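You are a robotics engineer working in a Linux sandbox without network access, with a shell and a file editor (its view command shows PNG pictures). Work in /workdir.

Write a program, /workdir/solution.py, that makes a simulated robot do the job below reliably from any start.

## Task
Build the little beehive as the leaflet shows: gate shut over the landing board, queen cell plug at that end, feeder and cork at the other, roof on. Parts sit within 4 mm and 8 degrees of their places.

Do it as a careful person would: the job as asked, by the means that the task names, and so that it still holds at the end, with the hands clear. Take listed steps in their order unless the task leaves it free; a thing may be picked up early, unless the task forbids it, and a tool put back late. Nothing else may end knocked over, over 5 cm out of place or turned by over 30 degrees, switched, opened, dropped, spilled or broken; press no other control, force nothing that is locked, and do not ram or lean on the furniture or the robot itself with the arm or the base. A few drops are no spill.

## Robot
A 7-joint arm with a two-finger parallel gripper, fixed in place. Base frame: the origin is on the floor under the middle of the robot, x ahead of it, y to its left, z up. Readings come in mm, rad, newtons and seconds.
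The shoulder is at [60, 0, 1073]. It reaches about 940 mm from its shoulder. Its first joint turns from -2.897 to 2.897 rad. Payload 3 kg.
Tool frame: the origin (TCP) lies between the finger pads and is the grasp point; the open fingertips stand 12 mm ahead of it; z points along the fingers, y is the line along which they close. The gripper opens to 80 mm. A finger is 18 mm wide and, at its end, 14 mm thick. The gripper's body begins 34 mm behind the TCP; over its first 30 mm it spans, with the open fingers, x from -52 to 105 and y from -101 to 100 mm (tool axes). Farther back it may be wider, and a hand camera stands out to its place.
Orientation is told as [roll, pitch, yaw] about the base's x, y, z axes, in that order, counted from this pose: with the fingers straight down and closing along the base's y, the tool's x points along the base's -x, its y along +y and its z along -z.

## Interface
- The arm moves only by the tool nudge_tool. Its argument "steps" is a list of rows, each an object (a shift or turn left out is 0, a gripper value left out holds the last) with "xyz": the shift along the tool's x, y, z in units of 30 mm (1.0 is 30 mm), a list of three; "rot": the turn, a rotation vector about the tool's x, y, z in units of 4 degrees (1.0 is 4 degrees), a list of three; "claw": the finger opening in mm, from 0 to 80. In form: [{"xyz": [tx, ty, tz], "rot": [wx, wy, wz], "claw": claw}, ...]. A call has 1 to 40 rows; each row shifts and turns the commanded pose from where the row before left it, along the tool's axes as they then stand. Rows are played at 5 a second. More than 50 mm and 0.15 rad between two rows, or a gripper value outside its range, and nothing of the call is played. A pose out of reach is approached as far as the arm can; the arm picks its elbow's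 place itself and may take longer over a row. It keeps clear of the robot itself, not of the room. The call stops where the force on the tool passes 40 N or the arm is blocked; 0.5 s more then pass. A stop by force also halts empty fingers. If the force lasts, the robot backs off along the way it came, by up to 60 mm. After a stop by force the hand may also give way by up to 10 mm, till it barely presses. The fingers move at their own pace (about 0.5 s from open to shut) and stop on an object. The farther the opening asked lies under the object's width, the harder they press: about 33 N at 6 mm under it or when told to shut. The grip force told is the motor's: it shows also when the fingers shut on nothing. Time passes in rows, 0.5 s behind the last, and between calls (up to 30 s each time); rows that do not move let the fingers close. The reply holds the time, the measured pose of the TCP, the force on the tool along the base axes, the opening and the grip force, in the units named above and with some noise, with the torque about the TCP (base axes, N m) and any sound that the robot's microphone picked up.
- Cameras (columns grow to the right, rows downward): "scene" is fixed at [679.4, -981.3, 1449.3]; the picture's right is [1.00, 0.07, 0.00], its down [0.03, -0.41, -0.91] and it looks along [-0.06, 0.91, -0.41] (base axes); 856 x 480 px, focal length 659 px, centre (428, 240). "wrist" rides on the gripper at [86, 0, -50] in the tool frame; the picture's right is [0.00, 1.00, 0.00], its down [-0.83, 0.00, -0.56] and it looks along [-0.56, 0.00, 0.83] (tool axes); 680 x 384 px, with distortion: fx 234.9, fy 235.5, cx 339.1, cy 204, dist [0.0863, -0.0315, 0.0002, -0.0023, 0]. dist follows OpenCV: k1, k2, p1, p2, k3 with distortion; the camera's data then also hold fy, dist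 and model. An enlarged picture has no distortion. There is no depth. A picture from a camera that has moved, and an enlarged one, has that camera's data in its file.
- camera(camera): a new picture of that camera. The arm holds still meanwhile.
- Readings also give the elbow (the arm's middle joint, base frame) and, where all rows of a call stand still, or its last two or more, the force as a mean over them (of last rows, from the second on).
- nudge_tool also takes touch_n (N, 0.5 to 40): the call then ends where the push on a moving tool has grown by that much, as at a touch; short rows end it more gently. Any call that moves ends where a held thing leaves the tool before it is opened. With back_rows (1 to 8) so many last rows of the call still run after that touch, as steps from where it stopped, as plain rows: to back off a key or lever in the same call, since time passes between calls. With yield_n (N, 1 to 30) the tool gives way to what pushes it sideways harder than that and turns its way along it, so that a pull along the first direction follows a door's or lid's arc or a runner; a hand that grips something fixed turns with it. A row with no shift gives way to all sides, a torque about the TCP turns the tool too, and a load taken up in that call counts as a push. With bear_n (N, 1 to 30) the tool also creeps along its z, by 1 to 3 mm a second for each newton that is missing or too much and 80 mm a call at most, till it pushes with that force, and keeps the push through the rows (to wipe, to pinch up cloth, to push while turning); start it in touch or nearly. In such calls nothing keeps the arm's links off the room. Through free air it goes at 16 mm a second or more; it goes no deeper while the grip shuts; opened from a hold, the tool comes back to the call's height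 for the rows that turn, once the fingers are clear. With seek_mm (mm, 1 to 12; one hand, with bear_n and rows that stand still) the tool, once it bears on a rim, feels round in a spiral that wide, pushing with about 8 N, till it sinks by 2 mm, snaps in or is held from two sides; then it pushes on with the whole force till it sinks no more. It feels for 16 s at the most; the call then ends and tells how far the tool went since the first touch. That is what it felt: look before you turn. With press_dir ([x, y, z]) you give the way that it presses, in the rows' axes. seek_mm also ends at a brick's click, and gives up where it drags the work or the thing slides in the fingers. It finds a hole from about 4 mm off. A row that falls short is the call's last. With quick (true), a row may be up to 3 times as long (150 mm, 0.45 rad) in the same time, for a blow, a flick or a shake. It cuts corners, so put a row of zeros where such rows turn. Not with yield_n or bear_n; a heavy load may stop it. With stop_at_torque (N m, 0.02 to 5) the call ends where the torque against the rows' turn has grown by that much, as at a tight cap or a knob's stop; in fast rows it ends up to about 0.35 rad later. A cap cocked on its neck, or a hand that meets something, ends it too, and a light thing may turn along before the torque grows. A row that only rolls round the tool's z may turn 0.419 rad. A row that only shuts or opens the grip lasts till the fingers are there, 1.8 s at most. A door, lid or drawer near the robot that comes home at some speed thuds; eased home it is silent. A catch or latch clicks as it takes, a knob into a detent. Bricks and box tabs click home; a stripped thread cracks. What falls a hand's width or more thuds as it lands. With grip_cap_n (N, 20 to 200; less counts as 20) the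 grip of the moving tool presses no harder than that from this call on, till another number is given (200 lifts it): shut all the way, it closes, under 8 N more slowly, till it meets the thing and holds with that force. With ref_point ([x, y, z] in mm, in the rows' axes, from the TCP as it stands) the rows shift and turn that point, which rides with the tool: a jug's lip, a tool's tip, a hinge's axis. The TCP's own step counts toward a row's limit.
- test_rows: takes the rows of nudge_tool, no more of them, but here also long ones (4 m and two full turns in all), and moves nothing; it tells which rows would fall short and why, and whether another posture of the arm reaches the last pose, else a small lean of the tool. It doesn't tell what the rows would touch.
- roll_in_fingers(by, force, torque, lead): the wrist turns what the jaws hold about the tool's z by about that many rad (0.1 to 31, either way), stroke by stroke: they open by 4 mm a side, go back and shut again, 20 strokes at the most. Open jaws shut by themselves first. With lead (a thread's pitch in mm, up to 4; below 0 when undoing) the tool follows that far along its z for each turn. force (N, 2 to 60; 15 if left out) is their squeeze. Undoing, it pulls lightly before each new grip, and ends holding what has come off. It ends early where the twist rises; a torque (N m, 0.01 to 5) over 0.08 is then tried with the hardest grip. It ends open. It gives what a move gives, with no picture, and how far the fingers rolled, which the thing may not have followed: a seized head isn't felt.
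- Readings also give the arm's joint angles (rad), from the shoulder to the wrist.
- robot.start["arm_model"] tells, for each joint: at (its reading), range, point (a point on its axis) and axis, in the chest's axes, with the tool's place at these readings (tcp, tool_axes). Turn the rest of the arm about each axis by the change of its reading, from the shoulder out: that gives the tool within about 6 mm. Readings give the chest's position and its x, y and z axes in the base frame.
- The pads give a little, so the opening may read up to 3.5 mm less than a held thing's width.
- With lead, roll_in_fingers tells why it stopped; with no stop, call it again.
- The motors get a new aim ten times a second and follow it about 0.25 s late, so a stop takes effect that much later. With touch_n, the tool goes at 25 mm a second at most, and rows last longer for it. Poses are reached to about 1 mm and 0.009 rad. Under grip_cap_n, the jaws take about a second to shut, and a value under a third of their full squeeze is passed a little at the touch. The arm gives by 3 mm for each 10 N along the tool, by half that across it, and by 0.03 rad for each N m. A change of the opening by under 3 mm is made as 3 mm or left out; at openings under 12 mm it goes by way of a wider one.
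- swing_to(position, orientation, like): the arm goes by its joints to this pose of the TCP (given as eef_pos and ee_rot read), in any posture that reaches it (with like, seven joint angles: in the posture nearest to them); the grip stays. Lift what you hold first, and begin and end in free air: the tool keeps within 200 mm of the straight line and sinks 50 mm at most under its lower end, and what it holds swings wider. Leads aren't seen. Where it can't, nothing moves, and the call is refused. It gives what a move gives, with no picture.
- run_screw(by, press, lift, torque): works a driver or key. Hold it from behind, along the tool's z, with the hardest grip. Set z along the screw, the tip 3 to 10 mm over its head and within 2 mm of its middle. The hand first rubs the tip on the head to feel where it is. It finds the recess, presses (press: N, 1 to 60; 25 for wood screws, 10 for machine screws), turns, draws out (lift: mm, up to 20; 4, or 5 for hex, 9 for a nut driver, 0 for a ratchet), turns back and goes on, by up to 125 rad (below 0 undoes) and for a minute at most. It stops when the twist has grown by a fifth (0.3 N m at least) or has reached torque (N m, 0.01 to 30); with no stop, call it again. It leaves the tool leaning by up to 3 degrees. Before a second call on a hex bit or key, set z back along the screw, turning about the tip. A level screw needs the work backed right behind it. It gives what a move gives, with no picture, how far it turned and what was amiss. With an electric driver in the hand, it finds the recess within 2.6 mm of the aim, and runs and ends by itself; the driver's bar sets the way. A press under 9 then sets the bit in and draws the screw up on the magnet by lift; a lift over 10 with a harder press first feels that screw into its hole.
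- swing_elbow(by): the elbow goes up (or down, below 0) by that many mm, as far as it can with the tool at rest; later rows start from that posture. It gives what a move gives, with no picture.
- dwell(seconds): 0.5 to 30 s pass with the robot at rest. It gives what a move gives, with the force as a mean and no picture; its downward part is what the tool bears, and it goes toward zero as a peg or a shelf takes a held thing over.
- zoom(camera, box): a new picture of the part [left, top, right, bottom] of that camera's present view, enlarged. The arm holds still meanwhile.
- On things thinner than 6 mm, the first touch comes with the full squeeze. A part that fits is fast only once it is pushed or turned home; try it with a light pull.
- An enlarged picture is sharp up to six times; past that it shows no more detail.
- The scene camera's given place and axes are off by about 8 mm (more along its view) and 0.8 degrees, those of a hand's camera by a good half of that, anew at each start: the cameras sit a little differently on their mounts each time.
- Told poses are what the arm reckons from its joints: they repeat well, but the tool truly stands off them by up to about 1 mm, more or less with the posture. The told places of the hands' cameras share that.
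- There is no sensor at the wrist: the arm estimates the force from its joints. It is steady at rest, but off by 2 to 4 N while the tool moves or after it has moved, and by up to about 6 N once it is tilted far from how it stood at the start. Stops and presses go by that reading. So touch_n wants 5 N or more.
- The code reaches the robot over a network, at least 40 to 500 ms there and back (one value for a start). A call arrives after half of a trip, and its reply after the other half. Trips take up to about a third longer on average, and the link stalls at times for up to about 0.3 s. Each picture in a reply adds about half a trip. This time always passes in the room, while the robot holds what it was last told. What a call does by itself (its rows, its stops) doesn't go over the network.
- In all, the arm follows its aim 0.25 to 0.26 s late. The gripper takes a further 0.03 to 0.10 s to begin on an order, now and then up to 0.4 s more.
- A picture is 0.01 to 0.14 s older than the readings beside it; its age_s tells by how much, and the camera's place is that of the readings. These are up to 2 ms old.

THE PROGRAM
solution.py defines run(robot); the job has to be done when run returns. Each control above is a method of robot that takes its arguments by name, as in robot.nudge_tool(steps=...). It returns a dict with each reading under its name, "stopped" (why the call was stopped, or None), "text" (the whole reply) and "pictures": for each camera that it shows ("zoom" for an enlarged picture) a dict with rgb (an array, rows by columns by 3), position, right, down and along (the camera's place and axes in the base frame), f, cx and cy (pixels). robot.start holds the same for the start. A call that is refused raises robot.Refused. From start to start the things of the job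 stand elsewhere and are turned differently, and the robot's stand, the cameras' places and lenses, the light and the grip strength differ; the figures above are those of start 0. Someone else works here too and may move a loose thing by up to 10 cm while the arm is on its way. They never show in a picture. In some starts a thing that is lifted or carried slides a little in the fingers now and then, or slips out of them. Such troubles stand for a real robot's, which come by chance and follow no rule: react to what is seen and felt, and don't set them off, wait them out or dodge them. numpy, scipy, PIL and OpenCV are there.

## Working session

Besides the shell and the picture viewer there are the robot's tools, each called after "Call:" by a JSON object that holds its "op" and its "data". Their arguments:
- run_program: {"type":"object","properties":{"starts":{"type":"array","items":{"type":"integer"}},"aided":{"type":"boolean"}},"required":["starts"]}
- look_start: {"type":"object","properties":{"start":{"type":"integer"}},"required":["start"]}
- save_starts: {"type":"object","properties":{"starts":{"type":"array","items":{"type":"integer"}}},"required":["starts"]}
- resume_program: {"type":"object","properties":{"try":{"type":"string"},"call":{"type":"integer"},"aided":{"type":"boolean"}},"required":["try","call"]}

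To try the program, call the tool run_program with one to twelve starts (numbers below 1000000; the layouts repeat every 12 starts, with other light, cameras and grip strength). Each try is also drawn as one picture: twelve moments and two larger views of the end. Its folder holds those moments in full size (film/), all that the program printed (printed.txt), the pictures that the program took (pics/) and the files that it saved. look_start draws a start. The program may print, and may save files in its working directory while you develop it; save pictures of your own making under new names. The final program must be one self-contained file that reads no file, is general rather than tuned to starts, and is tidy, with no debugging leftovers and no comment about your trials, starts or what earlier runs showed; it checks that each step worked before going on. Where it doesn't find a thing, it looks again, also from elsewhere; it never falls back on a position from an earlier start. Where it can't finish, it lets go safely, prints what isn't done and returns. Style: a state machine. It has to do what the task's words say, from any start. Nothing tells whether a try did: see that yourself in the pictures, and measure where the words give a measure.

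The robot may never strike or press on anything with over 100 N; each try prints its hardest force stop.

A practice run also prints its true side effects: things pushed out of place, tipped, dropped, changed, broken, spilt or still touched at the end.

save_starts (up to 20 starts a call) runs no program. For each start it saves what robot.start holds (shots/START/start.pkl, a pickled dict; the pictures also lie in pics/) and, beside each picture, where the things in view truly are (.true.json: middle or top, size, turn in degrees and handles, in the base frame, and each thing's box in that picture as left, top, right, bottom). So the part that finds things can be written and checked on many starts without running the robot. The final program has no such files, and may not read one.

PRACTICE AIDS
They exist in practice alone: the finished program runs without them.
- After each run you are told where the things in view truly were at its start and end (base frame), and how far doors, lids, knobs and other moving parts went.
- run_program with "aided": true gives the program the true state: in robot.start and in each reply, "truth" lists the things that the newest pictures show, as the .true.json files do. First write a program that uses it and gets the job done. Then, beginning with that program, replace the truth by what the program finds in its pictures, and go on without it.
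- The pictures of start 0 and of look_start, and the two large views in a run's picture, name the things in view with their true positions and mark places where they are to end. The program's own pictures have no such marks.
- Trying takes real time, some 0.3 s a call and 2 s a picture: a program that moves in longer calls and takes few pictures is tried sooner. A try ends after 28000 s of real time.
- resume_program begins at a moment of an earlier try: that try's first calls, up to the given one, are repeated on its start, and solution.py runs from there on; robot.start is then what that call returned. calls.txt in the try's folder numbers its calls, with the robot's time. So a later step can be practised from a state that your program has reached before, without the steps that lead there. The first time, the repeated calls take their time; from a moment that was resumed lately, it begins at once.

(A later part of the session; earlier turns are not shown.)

```bash
cd /workdir && ls && cat mk && wc -l src/*.py dev/devtail.py
```

```text
__pycache__
dev
dryall
inj
lg
lgs
mk
pics
runs
shots
solution.py
src
src_023
src_024
src_029
start0
#!/bin/sh
# ./mk "dict(steps=4,setbacks=1,ck='/workdir/runs/x/ck33.pkl')"
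cd /workdir; (cat src/*.py dev/devtail.py; echo "DEV=${1:-dict()}") > solution.py; python3 -m py_compile solution.py && wc -l solution.py
   229 src/10_geometry.py
   136 src/20_parts.py
   176 src/30_arm.py
   292 src/40_vision.py
   297 src/50_search.py
   378 src/60_scene.py
   450 src/70_plan.py
   485 src/80_build.py
    50 dev/devtail.py
  2493 total
```

```bash
cd /workdir && cat src/10_geometry.py src/20_parts.py src/30_arm.py
```

```text
"""Builds the little beehive.

Lengths are in mm, angles in degrees unless a name says otherwise, and poses
are 4x4 matrices.  Every part has a solid model that is fitted to the edges in
the wrist camera's pictures.  A state machine follows the leaflet's steps and
checks each one in a fresh picture before it goes on.
"""
import collections
import contextlib
import dataclasses
import functools
import heapq
import itertools

import cv2
import numpy as np
from scipy.optimize import least_squares
from scipy.spatial.transform import Rotation

# ---------------------------------------------------------------- geometry

UP = np.array([0.0, 0.0, 1.0])


def shift(x=0.0, y=0.0, z=0.0):
    pose = np.eye(4)
    pose[:3, 3] = x, y, z
    return pose


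def twist(six):
    """The pose for a shift (mm) and a rotation vector (rad)."""
    pose = shift(*six[:3])
    pose[:3, :3] = Rotation.from_rotvec(six[3:]).as_matrix()
    return pose


def untwist(pose):
    return np.r_[pose[:3, 3], Rotation.from_matrix(pose[:3, :3]).as_rotvec()]


def turn(axis, degrees):
    i, j = {"x": (1, 2), "y": (2, 0), "z": (0, 1)}[axis]
    c, s = np.cos(np.radians(degrees)), np.sin(np.radians(degrees))
    pose = np.eye(4)
    pose[i, i], pose[i, j], pose[j, i], pose[j, j] = c, -s, s, c
    return pose


def inv(pose):
    back = np.eye(4)
    back[:3, :3] = pose[:3, :3].T
    back[:3, 3] = -pose[:3, :3].T @ pose[:3, 3]
    return back


def apply(pose, points):
    return np.asarray(points, float) @ pose[:3, :3].T + pose[:3, 3]


def unit(vectors):
    return vectors / np.maximum(np.linalg.norm(vectors, axis=-1, keepdims=True), 1e-9)


def cross(a, b):
    return np.array([a[1] * b[2] - a[2] * b[1], a[2] * b[0] - a[0] * b[2], a[0] * b[1] - a[1] * b[0]])


def heading(vector):
    return np.degrees(np.arctan2(vector[1], vector[0]))


def angle_between(a, b):
    return np.degrees(np.arccos(np.clip(unit(a) @ unit(b), -1, 1)))


def apart(a, b):
    """The distance and the angle between two poses."""
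    six = untwist(inv(a) @ b)
    return np.linalg.norm(six[:3]), np.degrees(np.linalg.norm(six[3:]))


def blend(a, b, share):
    """The pose on the straight way from a to b."""
    return a @ twist(untwist(inv(a) @ b) * share)


def raised(pose, height):
    return shift(z=height) @ pose


def levelled(pose):
    """The upright pose with the same place and heading."""
    return shift(*pose[:3, 3]) @ turn("z", heading(pose[:3, 0]))


class Prism:
    """A convex outline drawn out along z, on the way to which it may grow or shrink by the taper."""

    def __init__(self, outline, bottom, top, paint, taper=1.0):
        self.outline, self.paint = np.array(outline, float), paint
        self.bottom, self.top, self.taper = bottom, top, taper
        self.round = len(outline) > 4
        foot = np.c_[self.outline, np.full(len(outline), bottom)]
        sides = unit(np.cross(np.roll(foot, -1, 0) - foot, foot * (taper - 1, taper - 1, 0) + (top - bottom) * UP))
        self.normals = np.vstack([sides, -UP, UP])
        self.offsets = np.r_[(sides * foot).sum(1), -bottom, top]

    def edges(self):
        """Yields the two ends, the two faces' normals and whether the edge is only a limb."""
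        for k, here in enumerate(self.outline):
            there = self.outline[(k + 1) % len(self.outline)]
            side = self.normals[k]
            yield np.r_[here, self.bottom], np.r_[there, self.bottom], side, -UP, False
            yield np.r_[here * self.taper, self.top], np.r_[there * self.taper, self.top], side, UP, False
            before = self.normals[(k - 1) % len(self.outline)]
            yield np.r_[here, self.bottom], np.r_[here * self.taper, self.top], side, before, self.round

    def faces(self, spacing):
        """Yields points spread over the faces, clear of the edges, each with its normal."""
        low, high = np.r_[self.outline.min(0), self.bottom], np.r_[self.outline.max(0), self.top]
        counts = np.maximum(np.round((high - low) / spacing), 1)
        grid = [a + (b - a) * (np.arange(n) + 0.5) / n for a, b, n in zip(low, high, counts)]
        for x, y in itertools.product(*grid[:2]):
            if (self.normals[:-2, :2] @ (x, y) < self.offsets[:-2] - 0.9).all():
                yield np.r_[x, y, self.bottom, -UP]
                yield np.r_[x, y, self.top, UP]
        for k in range(0, len(self.outline), 3 if self.round else 1):
            here, there = self.outline[k], self.outline[(k + 1) % len(self.outline)]
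            count = max(1, round(np.linalg.norm(there - here) / spacing))
            for share, z in itertools.product((np.arange(count) + 0.5) / count, grid[2]):
                yield np.r_[here + share * (there - here), z, self.normals[k]]

    def distance(self, points):
        """A lower bound of the distance from the points; negative inside."""
        return (points @ self.normals.T - self.offsets).max(1)

    def hides(self, points, eye):
        """Which points have this solid between them and the eye."""
        start = points @ self.normals.T - self.offsets + 0.15
        slope = (self.normals @ eye - self.offsets + 0.15) - start
        slope[abs(slope) < 1e-9] = 1e-9
        crossing = -start / slope
        enter = np.where(slope < 0, crossing, 0).max(1)
        leave = np.where(slope > 0, crossing, 1).min(1)
        return enter < leave


def box(x, y, z, paint=None):
    """A box from three ranges; a single number is a width about zero."""
    (x0, x1), (y0, y1), (z0, z1) = (sorted(r) if np.ndim(r) else (-r / 2, r / 2) for r in (x, y, z))
    return Prism([(x0, y0), (x1, y0), (x1, y1), (x0, y1)], z0, z1, paint)


def disc(diameter, z, paint=None, x=0.0, y=0.0, taper=1.0):
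    around = np.linspace(0, 2 * np.pi, 24, endpoint=False)
    return Prism(np.c_[np.cos(around), np.sin(around)] * diameter / 2 + (x, y), *z, paint, taper)


def turned(profile, paint=None):
    """The solids of a turned piece, from its diameters at rising heights."""
    return [disc(a, (low, high), paint, taper=b / a) for (a, low), (b, high) in zip(profile, profile[1:])]


class Shape:
    """A union of prisms, with points along its outer edges, round its marks and over its skin."""

    def __init__(self, solids, paint=None, marks=(), spacing=2.5):
        self.solids, self.marks = solids, marks
        rows = []
        for solid in list(solids) + list(marks):
            for a, b, first, second, limb in solid.edges():
                if solid in marks:
                    if second[2] < 1:
                        continue
                    first = UP
                count = max(1, int(round(np.linalg.norm(b - a) / spacing)))
                for share in (np.arange(count) + 0.5) / count:
                    rows.append(np.r_[a + share * (b - a), unit(b - a), first, second, limb])
        rows = np.array(rows)
        points, first, second = rows[:, :3], rows[:, 6:9], rows[:, 9:12]
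        is_mark = (first == second).all(1)
        outer = np.ones(len(rows), bool)
        for probe in (first + second, first - 0.5 * second, second - 0.5 * first):
            outer &= self.distance(points + 0.1 * probe) > 0
        rows = rows[outer | is_mark]
        self.points, self.tangents = rows[:, :3], rows[:, 3:6]
        self.first, self.second, self.limb = rows[:, 6:9], rows[:, 9:12], rows[:, 12] > 0
        self.low, self.high = self.points.min(0), self.points.max(0)
        self.middle = (self.low + self.high) / 2
        self.radius = np.linalg.norm(self.points - self.middle, axis=1).max()
        faces = [(row, solid.paint or paint) for solid in solids for row in solid.faces(3 * spacing)]
        rows = np.array([row for row, _ in faces])
        outer = self.distance(rows[:, :3] + 0.1 * rows[:, 3:]) > 0
        for mark in marks:
            outer &= mark.distance(rows[:, :3]) > 1
        self.skin, self.normals = rows[outer, :3], rows[outer, 3:]
        self.paints = np.array([name for _, name in faces])[outer]
        self.cloud = np.vstack([self.points[::2], self.skin])

    def distance(self, points):
        return np.min([solid.distance(points) for solid in self.solids], axis=0)

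    def hides(self, points, eye):
        hidden = np.zeros(len(points), bool)
        rays = points - eye
        nearest = np.clip(rays @ (self.middle - eye) / (rays * rays).sum(1), 0, 1)
        near = np.linalg.norm(eye + nearest[:, None] * rays - self.middle, axis=1) < self.radius + 2
        if near.any():
            hidden[near] = np.any([solid.hides(points[near], eye) for solid in self.solids], axis=0)
        return hidden

    def facing(self, eye):
        """Which edge points can show from the eye, if nothing is in between."""
        rays = eye - self.points
        first, second = (rays * self.first).sum(1) > 0, (rays * self.second).sum(1) > 0
        return np.where(self.limb, first != second, first | second)



def separation(a, a_pose, b, b_pose, limit):
    """How far two shapes are apart, up to the limit; negative where they overlap."""
    relative = inv(b_pose) @ a_pose
    if np.linalg.norm(apply(relative, a.middle) - b.middle) < a.radius + b.radius + limit:
        for points, shape in ((apply(relative, a.cloud), b), (apply(inv(relative), b.cloud), a)):
            near = points[((points > shape.low - max(limit, 0)) & (points < shape.high + max(limit, 0))).all(1)]
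            if len(near):
                limit = min(limit, shape.distance(near).min())
    return limit

# ---------------------------------------------------------------- the kit

SIGNS = (1, -1)
RACKS = {"wall rack": {"blue": (0,), "side": (69.8, 139.9)}, "frame rack": {"frame": (-65, 0, 65)}}
WALLS, PEGS = ("side", "blue", "entrance"), ("plug", "cork")
RACKED, SMALL = (*WALLS, "frame"), ("stand", *PEGS)
FLOOR_TOP, SIDE_TOP, POST_TOP, BLOCK_TOP = 24.0, 124.0, 152.0, 30.0


def hive_shape():
    solids = [box(162, 178.2, (14, FLOOR_TOP)), box(100, (-119, -89.3), (16, FLOOR_TOP), "yellow")]
    post = [((57.3, 81), (65.3, 89.1)), ((72.3, 81), (59.3, 65.3)),
            ((51.3, 59.75), (59.3, 67.8)), ((51.3, 57.3), (80.3, 89.1))]
    for a, b, (x, y) in itertools.product(SIGNS, SIGNS, post):
        solids.append(box(np.multiply(x, a), np.multiply(y, b), (FLOOR_TOP, POST_TOP)))
    return Shape(solids, "pine")


def side_shape():
    ends = [-64.45] + [y + side for y in (-45, -15, 15, 45) for side in (-5.9, 5.9)] + [64.45]
    teeth = [box(ends[k:k + 2], 10.8, (90, 99.8)) for k in range(0, 10, 2)]
    return Shape([box(128.9, 10.8, (0, 90))] + teeth, "green")


def entrance_shape():
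    solids = [box(112.9, 10.8, (14, 127.9))]
    for a in SIGNS:
        solids += [box((13 * a, 56.45 * a), 10.8, (0, 14)),
                   box((18.8 * a, 26 * a), (-11.9, -5.4), (0, 55.7), "metal"),
                   box((13 * a, 26 * a), (-14.6, -11.9), (0, 55.7), "metal")]
    return Shape(solids, "yellow", spacing=2)


def frame_shape():
    bars = [box((49 * a, 55 * a), 14, (0, 75)) for a in SIGNS]
    return Shape(bars + [box(110, 13.9, (75, 83.8)), box(142, 9.8, (76, 83.8)),
                         box(98, 14, (0, 6)), box(98, 3, (6, 75), "wax")], "pine")


def feeder_shape():
    solids = [box(95, 15, (0, 2))]
    for a in SIGNS:
        solids += [box(99.4, (7.5 * a, 9.7 * a), (0, 83.8)), box((47.5 * a, 49.7 * a), 15, (0, 83.8)),
                   box((49.7 * a, 70.9 * a), 9.8, (76, 83.8))]
    return Shape(solids, "red")


def cover_shape():
    lips = [box((72.6 * a, 80.6 * a), 57.1, (0, 8)) for a in SIGNS]
    return Shape(lips + [box(161.2, 57.1, (8, 15.8))], "oak", [disc(12, (8, 15.8))])


def roof_shape():
    solids = [box(181, 197, (24, 27.8), "metal"), box(167, 183, (21, 24)), box(69.6, 15.6, (27.8, 52), "teak")]
    for a in SIGNS:
        solids += [box((83.5 * a, 90.5 * a), 197, (0, 24)), box(167, (91.5 * a, 98.5 * a), (0, 24))]
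    return Shape(solids, "rust", spacing=3)


def stand_shape():
    screws = [disc(6.3, (0, 21.5), x=15 * a, y=9 * b) for a in SIGNS for b in SIGNS]
    return Shape([box(50, (3.3 * a, 15 * a), (0, 21.5)) for a in SIGNS], "pine", screws, spacing=2)


def block_shape():
    holes = [disc(12.5, (0, 29.8), x=30 * a) for a in SIGNS]
    screws = [disc(6.3, (0, 29.8), x=52 * a, y=10.8 * a) for a in SIGNS]
    return Shape([box(120, 36, (0, 29.8))], "pine", holes + screws)


def rack_shape(width, ends):
    return Shape([box(width, ends[k:k + 2], (0, 18)) for k in range(0, len(ends), 2)], "pine", spacing=4)


SHAPES = {
    "hive": hive_shape(),
    "side": side_shape(),
    "entrance": entrance_shape(),
    "blue": Shape([box(112.9, 10.8, (0, 127.9))], "blue"),
    "gate": Shape([box(35.9, 5, (0, 89.8)), box(15.8, (-17.6, -2.5), (68, 87.7), "teak")], "metal", spacing=1.5),
    "frame": frame_shape(),
    "feeder": feeder_shape(),
    "cover": cover_shape(),
    "plug": Shape(turned([(20, 0), (20, 12), (17.8, 14)]) + turned([(10, -10), (11, -8), (11, 0)])
                  + turned([(4, -28), (8, -23), (8.6, -10)], "cell"), "amber", spacing=1.5),
    "cork": Shape(turned([(20.2, 0), (21, 10), (18, 14)]) + turned([(9.2, -8), (11, -5.5), (11, 0)]), "cork", spacing=1.5),
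    "roof": roof_shape(),
    "stand": stand_shape(),
    "block": block_shape(),
    "wall rack": rack_shape(109, (-18.4, -6.5, 6.5, 63.3, 76.3, 133.2, 146.6, 214, 245, 256.4)),
    "frame rack": rack_shape(99, (-152, -140.4, -118.8, -73, -56.9, -8.1, 8.1, 56.9, 73.3, 84.7)),
    "leaflet": Shape([box(420, 2, (0, 306))], "metal", spacing=5),
    "easel": Shape([box(470, (-2, 22), (0, 330))], "metal", spacing=6),
}


def laid(kind, axis="x", degrees=0, spin=0):
    """The pose of a thing that is spun and tipped over like this and rests on the plane z = 0."""
    pose = turn(axis, degrees) @ turn("z", spin)
    return raised(pose, -apply(pose, SHAPES[kind].points)[:, 2].min())


# How things stand on the table, and how else they may come to rest, the more usual ways first.
STANCES = {kind: np.eye(4) for kind in SHAPES}
STANCES.update(gate=laid("gate", "x", 77.5), plug=laid("plug", "x", 90), cork=laid("cork", "x", 90),
               leaflet=laid("leaflet", "x", -30))
RESTS = {kind: [stance] for kind, stance in STANCES.items()}
RESTS["gate"] += [laid("gate", "x", 100), laid("gate", "x", -90), np.eye(4), *(laid("gate", "x", 90, 57 * a) for a in SIGNS)]
RESTS["plug"] += [laid("plug", "x", angle) for angle in (76.3, 180)]
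RESTS["cork"] += [laid("cork", "x", angle) for angle in (0, 55, 180)]
USUAL_RESTS = {"gate": 4, "wall rack": 0, "frame rack": 0}
ON_END = {"side": 90, "entrance": 90, "blue": 90, "frame": 78.1, "feeder": 74.4}
LEANS = {"gate": 3, "plug": 0.3, "cork": 0.3, "leaflet": 1, "side": 0.5, "entrance": 0.5, "blue": 0.5, "frame": 0.5}


def finger_solids(gap, margin=0.0):
    steps = ((0, 14.4, -6, 12, 18), (8, 18, -10, -6, 19), (10, 20.2, -14, -10, 19), (11, 22.3, -18, -14, 20),
             (11, 25.5, -34, -18, 22))
    return [box(width + 2 * margin, np.multiply((gap / 2 + inner - margin, gap / 2 + outer + margin), a),
                (back - margin, front + margin))
            for a in SIGNS for inner, outer, back, front, width in steps]


@functools.lru_cache(None)
def hand_shape(gap):
    """The gripper in the tool frame, with its camera and the wrist behind it."""
    solids = [box(38, 202, (-64, -34)), box(58, 204, (-115, -64)), box((-53, -29), 26, (-81, -43)),
              box((70, 106), 26, (-84, -49)), box((28, 70), 12, (-100, -68)), disc(104, (-260, -115))]
    return Shape(solids + finger_solids(gap), spacing=4)


@functools.lru_cache(None)
def blind_shape(gap):
    """What the gripper hides from its own camera."""
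    return Shape([box(42, 204, (-64, -32))] + finger_solids(gap, 1.5), spacing=20)
# ---------------------------------------------------------------- the arm

DOWN = turn("y", 180)
UPPER_ARM, FOREARM, WRIST_OFFSET, HAND_LENGTH, LINK_RADIUS = 326.6, 392.8, 88.0, 207.0, 62.0
FOREARM_SKEW, STRUT_OFFSET, CLOSEST_WRIST = 0.212, 70.0, 290.0
FINGERTIP = 12.0
MAX_ROWS = 40


class Setback(Exception):
    """A step did not work out and has to be begun again."""


def tool_pose(reply):
    return shift(*reply["eef_pos"]) @ twist(
        np.r_[0, 0, 0, Rotation.from_euler("xyz", reply["ee_rot"]).as_rotvec()]) @ DOWN


def rows_through(start, poses):
    rows = []
    for a, b in zip([start] + poses, poses):
        step = untwist(inv(a) @ b)
        rows.append({"xyz": (step[:3] / 30).tolist(), "rot": (np.degrees(step[3:]) / 4).tolist()})
    return rows


def divide(start, poses, step, angle=7.5):
    """The way through the poses in steps no longer than given."""
    way = []
    for a, b in zip([start] + poses, poses):
        distance, rotation = apart(a, b)
        count = int(np.ceil(max(distance / step, rotation / angle) - 1e-6))
        way += [blend(a, b, (k + 1) / count) for k in range(count)]
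    return way or poses[-1:]


class Arm:
    """Moves the tool through poses in the base frame and keeps the latest readings."""

    def __init__(self, robot):
        self.robot = robot
        self.shoulder = np.add(robot.start["chest position"], robot.start["arm_model"]["point"][0])
        self.note(robot.start)
        self.aim = self.pose

    def note(self, reply):
        self.pose = tool_pose(reply)
        self.gap = reply["finger_gap"]
        self.force = np.array(reply["ft_force"])
        self.joints, self.elbow = np.array(reply["joint angles"]), np.array(reply["elbow"])
        self.stopped = reply["stopped"]

    def follow(self, way, rest=0, **options):
        """Plays one row for each pose; tells whether the tool got to the last."""
        way = way + way[-1:] * rest
        for first in range(0, len(way), MAX_ROWS):
            part = way[first:first + MAX_ROWS]
            start = self.aim
            reply = self.robot.nudge_tool(steps=rows_through(start, part), **options)
            self.note(reply)
            distance, rotation = apart(self.pose, part[-1])
            short = "out of reach" in reply["text"] and (distance > 3 or rotation > 1.5)
            self.aim = self.pose if self.stopped or short else part[-1]
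            if self.stopped and "row's line" in self.stopped:
                self.aim = min(divide(start, part, 0.25, 1), key=lambda pose: np.linalg.norm(pose[:3, 3] - self.pose[:3, 3]))
            if self.stopped or short or distance > 15 or rotation > 5:
                log("  off", self.polar(part[-1]), six(inv(part[-1]) @ self.pose), np.round(self.leeway(part[-1])), self.joints)
                return False
        return True

    def move(self, *poses, speed=150, rest=0, **options):
        """Goes straight from pose to pose."""
        return self.follow(divide(self.aim, list(poses), speed / 5), rest, **options)

    def go(self, *poses, **options):
        """A move that has to arrive."""
        if not self.move(*poses, **options):
            raise Setback(f"the arm did not arrive ({self.stopped or 'out of reach'})")

    def feel(self, pose, force=6, speed=20):
        """Goes straight towards the pose until something is touched."""
        length = apart(self.aim, pose)[0]
        near = blend(self.aim, pose, max(0, 1 - 9 / max(length, 1)))
        way = divide(self.aim, [near], speed / 5) if length > 9 else []
        return self.follow(way + divide(near, [pose], 1.5), touch_n=force)

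    def fingers(self, opening, **options):
        self.note(self.robot.nudge_tool(steps=[{"claw": float(np.clip(opening, 0, 80))}], **options))

    def raise_elbow(self):
        """Brings the elbow back up if it has drifted to the side."""
        if np.linalg.norm(self.elbow - self.shoulder - self.posture(self.pose)[1]) > 35:
            log("  elbow", self.joints, (self.elbow - self.shoulder - self.posture(self.pose)[1]).round())
            self.note(self.robot.swing_elbow(by=300))
            log("  elbow", self.joints, (self.elbow - self.shoulder - self.posture(self.pose)[1]).round())

    def untwine(self):
        """Takes the arm, by its joints, out of a twisted posture; the tool must be high over everything."""
        bearing, _, height, *_ = self.polar(self.pose)
        pose = self.from_polar([bearing, 560, height, 0, 0, 45])
        orientation = Rotation.from_matrix((pose @ DOWN)[:3, :3]).as_euler("xyz")
        self.note(self.robot.swing_to(position=pose[:3, 3].tolist(), orientation=orientation.tolist(),
                                      like=[np.radians(bearing), 0.1, 0, 2, 0, 1.1, -0.8]))
        self.aim = self.pose

    def posture(self, pose):
        """The wrist and the elbow, seen from the shoulder, and the axes of the forearm and of the wrist's hinge."""
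        axis = pose[:3, 2]
        flange = pose[:3, 3] - HAND_LENGTH * axis - self.shoulder
        hinge = unit(cross(UP, flange))
        for _ in range(3):
            wrist = flange - WRIST_OFFSET * unit(cross(axis, hinge))
            length, left = np.linalg.norm(wrist), unit(cross(UP, wrist))
            slope = np.arccos(min(1, (FOREARM ** 2 + length ** 2 - UPPER_ARM ** 2) / (2 * FOREARM * length)))
            link, forearm = ((np.cos(angle) * wrist + np.sin(angle) * cross(left, wrist)) / length
                             for angle in (slope, slope + FOREARM_SKEW))
            hinge = cross(forearm, axis)
            hinge = unit(hinge + (0.1 + max(0, -hinge @ left)) * left)
        return wrist, wrist - FOREARM * link, forearm, hinge

    def leeway(self, pose):
        """How far the arm is, in mm or degrees, from being stretched, from being cramped and from its last joint's stops."""
        wrist, _, forearm, hinge = self.posture(pose)
        axis, left, length = pose[:3, 2], unit(cross(UP, wrist)), np.linalg.norm(wrist)
        bend = np.degrees(np.arctan2(cross(forearm, axis) @ left, forearm @ axis))
        cramp = min(length - CLOSEST_WRIST, bend + 18, 12 + 1.5 * max(bend, 0) - np.degrees(abs(np.arcsin(axis @ left))))
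        roll = self.polar(pose)[5]
        roll += (np.degrees(np.arctan2(pose[:3, 0] @ -hinge, pose[:3, 1] @ hinge)) - roll + 180) % 360 - 180
        return UPPER_ARM + FOREARM - length, cramp, 164 - abs(roll - 45)

    def links(self, pose):
        """Points along the middle of the forearm and of the strut on its left side."""
        wrist, elbow, forearm, hinge = self.posture(pose)
        strut = wrist + STRUT_OFFSET * hinge
        return self.shoulder + np.vstack([np.linspace(wrist, elbow, 10), np.linspace(strut, strut - 150 * forearm, 5)])

    def polar(self, pose):
        """Bearing, radius, height, the lean in the frame of that bearing, and the roll about the tool."""
        offset = pose[:3, 3] - self.shoulder
        bearing = heading(offset)
        local = turn("z", -bearing) @ pose
        axis = cross(-UP, local[:3, 2])
        lean = unit(axis) * np.radians(angle_between(-UP, local[:3, 2]))
        roll = heading((inv(twist(np.r_[0, 0, 0, lean])) @ local @ DOWN)[:3, 0])
        return np.array([bearing, np.hypot(*offset[:2]), pose[2, 3], lean[0], lean[1], (roll + 135) % 360 - 135])

    def from_polar(self, values):
        bearing, radius, height, lean_x, lean_y, roll = values
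        return (shift(*self.shoulder[:2]) @ turn("z", bearing) @ shift(radius, 0, height)
                @ twist([0, 0, 0, lean_x, lean_y, 0]) @ turn("z", roll) @ DOWN)

    def within_reach(self, pose, spare=12):
        """The pose, moved towards the robot or away from it as far as it has to be."""
        values = self.polar(pose)
        while self.leeway(self.from_polar(values))[1] < 0 and values[1] < 700:
            values[1] += 10
        while self.leeway(self.from_polar(values))[0] < spare and values[1] > 300:
            values[1] -= 5
        return self.from_polar(values)

    def arc(self, start, goal):
        """Poses on a way round the shoulder that keeps the last joint within its range."""
        a, b = self.polar(start), self.polar(goal)
        change = b - a
        length = np.linalg.norm([np.radians(change[0]) * (a[1] + b[1]) / 2, change[1], change[2]])
        count = int(np.ceil(max(length / 130, abs(change[5]) / 35, np.linalg.norm(change[3:5]) / 0.4, 1e-6)))
        return [self.within_reach(self.from_polar(a + change * k / count), 6) for k in range(1, count)] + [goal]

    def can_follow(self, poses):
        """Asks the robot whether it would reach the poses, one after the other."""
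        try:
            reply = self.robot.test_rows(steps=rows_through(self.aim, poses[:MAX_ROWS]))
        except self.robot.Refused:
            return False
        return "would fall short" not in reply
```

```bash
cd /workdir && cat src/40_vision.py
```

```text
# ---------------------------------------------------------------- pictures

PIXEL_CENTRE = 0.5


def camera_pose(picture):
    left, _, right = np.linalg.svd(np.c_[picture["right"], picture["down"], picture["along"]])
    pose = shift(*picture["position"])
    pose[:3, :3] = left @ right
    return pose


class Camera:
    """The wrist camera: where it is told to sit on the tool, and how it truly stands off that."""

    def __init__(self, robot, arm):
        self.robot, self.arm = robot, arm
        self.lens = robot.start["pictures"]["wrist"]
        self.size = np.array(self.lens["rgb"].shape[1::-1], float)
        self.seat = inv(arm.pose) @ camera_pose(self.lens)
        self.seats = [untwist(self.seat)]
        self.error = np.eye(4)
        self.table_tone = np.zeros(3)

    def shoot(self, points=None):
        """An enlarged picture round the points, or of nearly all that is in view."""
        low, high = np.array([70.0, 20.0]), self.size - (70, 56)
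        if points is not None:
            local = apply(inv(self.arm.aim @ self.seat @ self.error), points)
            spots = local[:, :2] / np.maximum(local[:, 2:], 10) * self.lens["f"] + (self.lens["cx"], self.lens["cy"])
            low, high = (np.clip(corner, (70, 5), self.size - (70, 40)) for corner in (spots.min(0), spots.max(0)))
        half = self.size / 2 * np.clip(((high - low) / self.size).max() * 1.08, 0.25, 0.9)
        middle = np.clip((low + high) / 2, half + 0.5, self.size - half - 0.5)
        reply = self.robot.zoom(camera="wrist", box=np.r_[middle - half, middle + half].tolist())
        view = View(reply["pictures"]["zoom"], self, self.arm.gap)
        if len(self.seats) < 14:
            self.seats.append(untwist(inv(self.arm.pose) @ view.told))
            self.seat = twist(np.mean(self.seats, axis=0))
        self.arm.aim = view.tool
        return view


class View:
    """One picture with its camera."""

    def __init__(self, picture, camera, gap):
        self.camera, self.hand = camera, blind_shape(round(gap))
        self.told = camera_pose(picture)
        self.focal = picture["f"]
        self.centre = np.array([picture["cx"], picture["cy"]]) - PIXEL_CENTRE
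        self.image = cv2.GaussianBlur(picture["rgb"].astype(np.float32), (0, 0), 0.7)
        self.size = np.array(self.image.shape[1::-1])
        self.paintings = {}

    def tones(self):
        """The picture's tones, about as sharp as a chart can hold."""
        return tone(cv2.GaussianBlur(self.image, (0, 0), self.focal / 500))

    def mask(self, bodies):
        """White where the picture shows neither the fingers nor the bodies, else black."""
        mask = np.full(self.image.shape[:2], 255, np.uint8)
        for shape, pose in [(self.hand, self.tool)] + [(body.shape, body.pose_in(self)) for body in bodies]:
            for solid in shape.solids:
                corners = apply(pose, [(x, y, z) for x, y in solid.outline for z in (solid.bottom, solid.top)])
                if apply(inv(self.pose), corners)[:, 2].min() > 5:
                    cv2.fillConvexPoly(mask, cv2.convexHull(self.project(corners)[0].astype(np.int32)), 0)
        return mask

    def painted(self, paint):
        if paint not in self.paintings:
            self.paintings[paint] = np.uint8(255 * likeness(self.tones - np.float32(self.camera.table_tone), paint))
        return self.paintings[paint]

    @property
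    def pose(self):
        return self.told @ self.camera.error

    @property
    def tool(self):
        return self.told @ inv(self.camera.seat)

    def project(self, points):
        """The points' pixels, and whether they lie in the picture."""
        local = apply(inv(self.pose), points)
        spots = local[..., :2] / np.maximum(local[..., 2:], 1) * self.focal + self.centre
        return spots, (local[..., 2] > 15) & (spots > 3).all(-1) & (spots < self.size - 4).all(-1)

    def shows(self, points, bodies):
        """Which points lie in the picture and are hidden neither by the hand nor by the bodies."""
        seen = self.project(points)[1]
        for shape, pose in [(self.hand, self.tool)] + [(body.shape, body.pose_in(self)) for body in bodies]:
            if seen.any():
                back = inv(pose)
                seen[seen] = ~shape.hides(apply(back, points[seen]), apply(back, self.pose[:3, 3]))
        return seen

    def sample(self, spots):
        spots = np.asarray(spots, np.float32)
        return cv2.remap(self.image, spots[..., 0], spots[..., 1], cv2.INTER_CUBIC, borderMode=cv2.BORDER_REPLICATE)


class Body:
    """A thing in the room.  While it is held, its pose is told in the tool frame."""

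    def __init__(self, kind, pose=np.eye(4)):
        self.kind, self.shape, self.pose = kind, SHAPES[kind], pose
        self.held = self.lost = False
        self.riders = []

    @property
    def middle(self):
        return apply(self.pose, self.shape.middle)

    @property
    def pivot(self):
        return shift() if self.held else shift(*self.middle)

    def base_in(self, view):
        return view.tool if self.held else np.eye(4)

    def pose_in(self, view):
        return self.base_in(view) @ self.pose

    def put(self, pose):
        """Gives the body a new pose and takes along what is built onto it."""
        change = pose @ inv(self.pose)
        for body in [self, *self.riders]:
            body.pose = twist(untwist(change @ body.pose))

    def twin(self, pose):
        """A body like this one, with all that is built onto it, at another pose."""
        twin = Body(self.kind, pose)
        twin.riders = [Body(rider.kind, pose @ inv(self.pose) @ rider.pose) for rider in self.riders]
        return twin

    def adjust(self, six):
        self.put(self.pivot @ twist(six) @ inv(self.pivot) @ self.pose)

# ---------------------------------------------------------------- fitting models to pictures

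PROFILE_STEP = 0.5


def spread(x, y, z, about_x, about_y, about_z):
    """How unsure a pose is, in mm and degrees."""
    return np.r_[x, y, z, np.radians([about_x, about_y, about_z])]


def on_table(distance, angle):
    return spread(distance, distance, 0.2, 0.02, 0.02, angle)


class Outline:
    """The edges that a body should show in a view, and the contrast that is found across them."""

    def __init__(self, body, view, others):
        self.body, self.view = body, view
        pose = body.pose_in(view)
        seen = body.shape.facing(apply(inv(pose), view.pose[:3, 3]))
        seen[seen] = view.shows(apply(pose, body.shape.points[seen]), {body, *others})
        self.points, self.tangents = body.shape.points[seen], body.shape.tangents[seen]
        spots, ahead = self.spots(), self.spots(0.5)
        clear = np.linalg.norm(ahead - spots, axis=1) > 0.12 * view.focal / self.local()[:, 2]
        self.points, self.tangents = self.points[clear], self.tangents[clear]

    def local(self):
        return apply(inv(self.view.pose) @ self.body.pose_in(self.view), self.points)

    def spots(self, along=0.0):
        return self.view.project(apply(self.body.pose_in(self.view), self.points + along * self.tangents))[0]

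    def scan(self, reach):
        """Reads the picture across every edge point, so many pixels to both sides."""
        self.start = self.spots()
        along = unit(self.spots(0.5) - self.start)
        self.across = np.c_[-along[:, 1], along[:, 0]]
        steps = np.arange(-np.ceil(reach) - 1, np.ceil(reach) + 1.1, PROFILE_STEP)
        line = self.start[:, None] + steps[:, None] * self.across[:, None]
        left, middle, right = (self.view.sample(line + side * along[:, None]) for side in (-1.2, 0, 1.2))
        mean = (left + middle + right) / 3
        self.steps = steps[1:-1]
        self.slope = np.linalg.norm(mean[:, 2:] - mean[:, :-2], axis=2)
        skew = np.linalg.norm(left - right, axis=2)[:, 1:-1] / 2.4
        contrast = np.maximum(self.slope - 1.2 * skew, 0) / (mean[:, 1:-1].mean(2) + 40)
        peaks = (self.slope >= np.roll(self.slope, 1, 1)) & (self.slope > np.roll(self.slope, -1, 1))
        peaks[:, [0, -1]] = False
        self.strength = np.where(peaks, contrast ** 2 / (contrast ** 2 + 0.035 ** 2), 0).astype(np.float32)

    def offsets(self, width):
        """How far across each point the likeliest edge lies, and how much it counts."""
        now = ((self.spots() - self.start) * self.across).sum(1)
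        merit = self.strength * np.exp(-0.5 * ((self.steps - now[:, None]) / width) ** 2)
        rows, best = np.arange(len(now)), np.clip(merit.argmax(1), 1, len(self.steps) - 2)
        before, peak, after = (self.slope[rows, best + k] for k in (-1, 0, 1))
        fine = np.clip((before - after) / np.minimum(before - 2 * peak + after, -1e-6), -1, 1) * PROFILE_STEP / 2
        return self.steps[best] + fine - now, self.strength[rows, best]

    def rates(self, mover):
        """How the points move across their edges with the mover's pose and with the camera's."""
        local = self.local()
        pull = np.c_[self.across, -(self.across * local[:, :2]).sum(1) / local[:, 2]] * self.view.focal / local[:, 2:]
        to_pivot = inv(mover.base_in(self.view) @ mover.pivot) @ self.view.pose
        turned = pull @ to_pivot[:3, :3].T
        return np.c_[turned, np.cross(apply(to_pivot, local), turned)], -np.c_[pull, np.cross(local, pull)]


def outlines_of(body, views, others):
    group = [body, *body.riders]
    lines = [Outline(member, view, [*others, *group]) for member in group for view in views]
    return [line for line in lines if len(line.points) >= 8]


def feel_out(body, views, others, doubt):
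    """Tries many poses round the body's present one and moves it to the one with most edges."""
    lines = outlines_of(body, views, others)
    if not lines:
        return
    for line in lines:
        line.scan(1)
    rates = np.vstack([line.rates(body)[0] for line in lines]) * doubt
    reach = np.clip(2.5 * np.quantile(np.linalg.norm(rates, axis=1), 0.9), 4, 70)
    for line in lines:
        line.scan(reach)
    random = np.random.default_rng(0)
    picks = random.permutation(len(rates))[:350]
    strength, rates = np.vstack([line.strength for line in lines])[picks], rates[picks].astype(np.float32)
    strength[:, [0, -1]] = 0
    tries, width = np.vstack([np.zeros(6), random.normal(size=(4000, 6))]), 0.3
    for _ in range(6):
        blur = max(0.8, width * reach / 8) / PROFILE_STEP
        soft = cv2.GaussianBlur(strength, (0, 1), blur) * blur * np.sqrt(2 * np.pi)
        columns = (tries.astype(np.float32) @ rates.T / PROFILE_STEP + soft.shape[1] / 2).astype(int)
        found = np.minimum(soft, 1)[np.arange(len(rates)), np.clip(columns, 0, soft.shape[1] - 1)]
        best = tries[np.argsort(0.004 * (tries ** 2).sum(1) - found.mean(1))[:40]]
        tries, width = np.vstack([best, np.repeat(best, 25, 0) + width * random.normal(size=(1000, 6))]), width * 0.6
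    body.adjust(best[0] * doubt)


def settle(doubts, views, others, camera_doubt=None):
    """Least squares on the nearest edges for the poses of the bodies and, if asked, for the camera's seat."""
    bodies, camera = list(doubts), views[0].camera
    scales = np.concatenate(list(doubts.values()) + [np.zeros(6) if camera_doubt is None else camera_doubt])
    total = np.zeros(len(scales))
    for widths in ((2.0, 1.5, 1.2), (1.0, 0.8, 0.8)):
        lines = [(body, line) for body in bodies for line in outlines_of(body, views, [*others, *bodies])]
        for _, line in lines:
            line.scan(3 * widths[0])
        for width in widths:
            matrix, vector = np.eye(len(scales)), -total
            for body, line in lines:
                offsets, weights = line.offsets(width)
                weights = weights / (1 + (offsets / (0.6 * width)) ** 2) * 2
                first = 6 * bodies.index(body)
                rates = np.zeros((len(offsets), len(scales)))
                rates[:, first:first + 6], rates[:, -6:] = line.rates(body)
                rates *= scales
                matrix, vector = matrix + rates.T @ (rates * weights[:, None]), vector + rates.T @ (offsets * weights)
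            step = np.linalg.solve(matrix, vector)
            total = total + step
            for body, six in zip(bodies, (step * scales).reshape(-1, 6)):
                body.adjust(six)
            camera.error = camera.error @ twist((step * scales)[-6:])


def edge_share(body, views, others):
    """The share of the body's edges that the pictures have where they should be."""
    found = []
    for line in outlines_of(body, views, others):
        line.scan(3)
        offsets, weights = line.offsets(1.0)
        found.append(weights * np.exp(-0.5 * (offsets / 0.9) ** 2))
    return float(np.concatenate(found).mean()) if found else 0.0


def fit(body, views, others, doubt):
    """Moves the body to where the pictures show it; tells how well it fits there."""
    feel_out(body, views, others, doubt)
    settle({body: doubt}, views, others)
    return edge_share(body, views, others)


def fit_either(body, views, others, narrow, wide, margin=0.07):
    """Fits the body within the narrow doubt, unless the wide one does better by the margin; tells whether it did."""
    start = body.pose
    share, pose = fit(body, views, others, narrow), body.pose
    body.put(start)
    if fit(body, views, others, wide) > share + margin:
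        return True
    body.put(pose)
    return False
```

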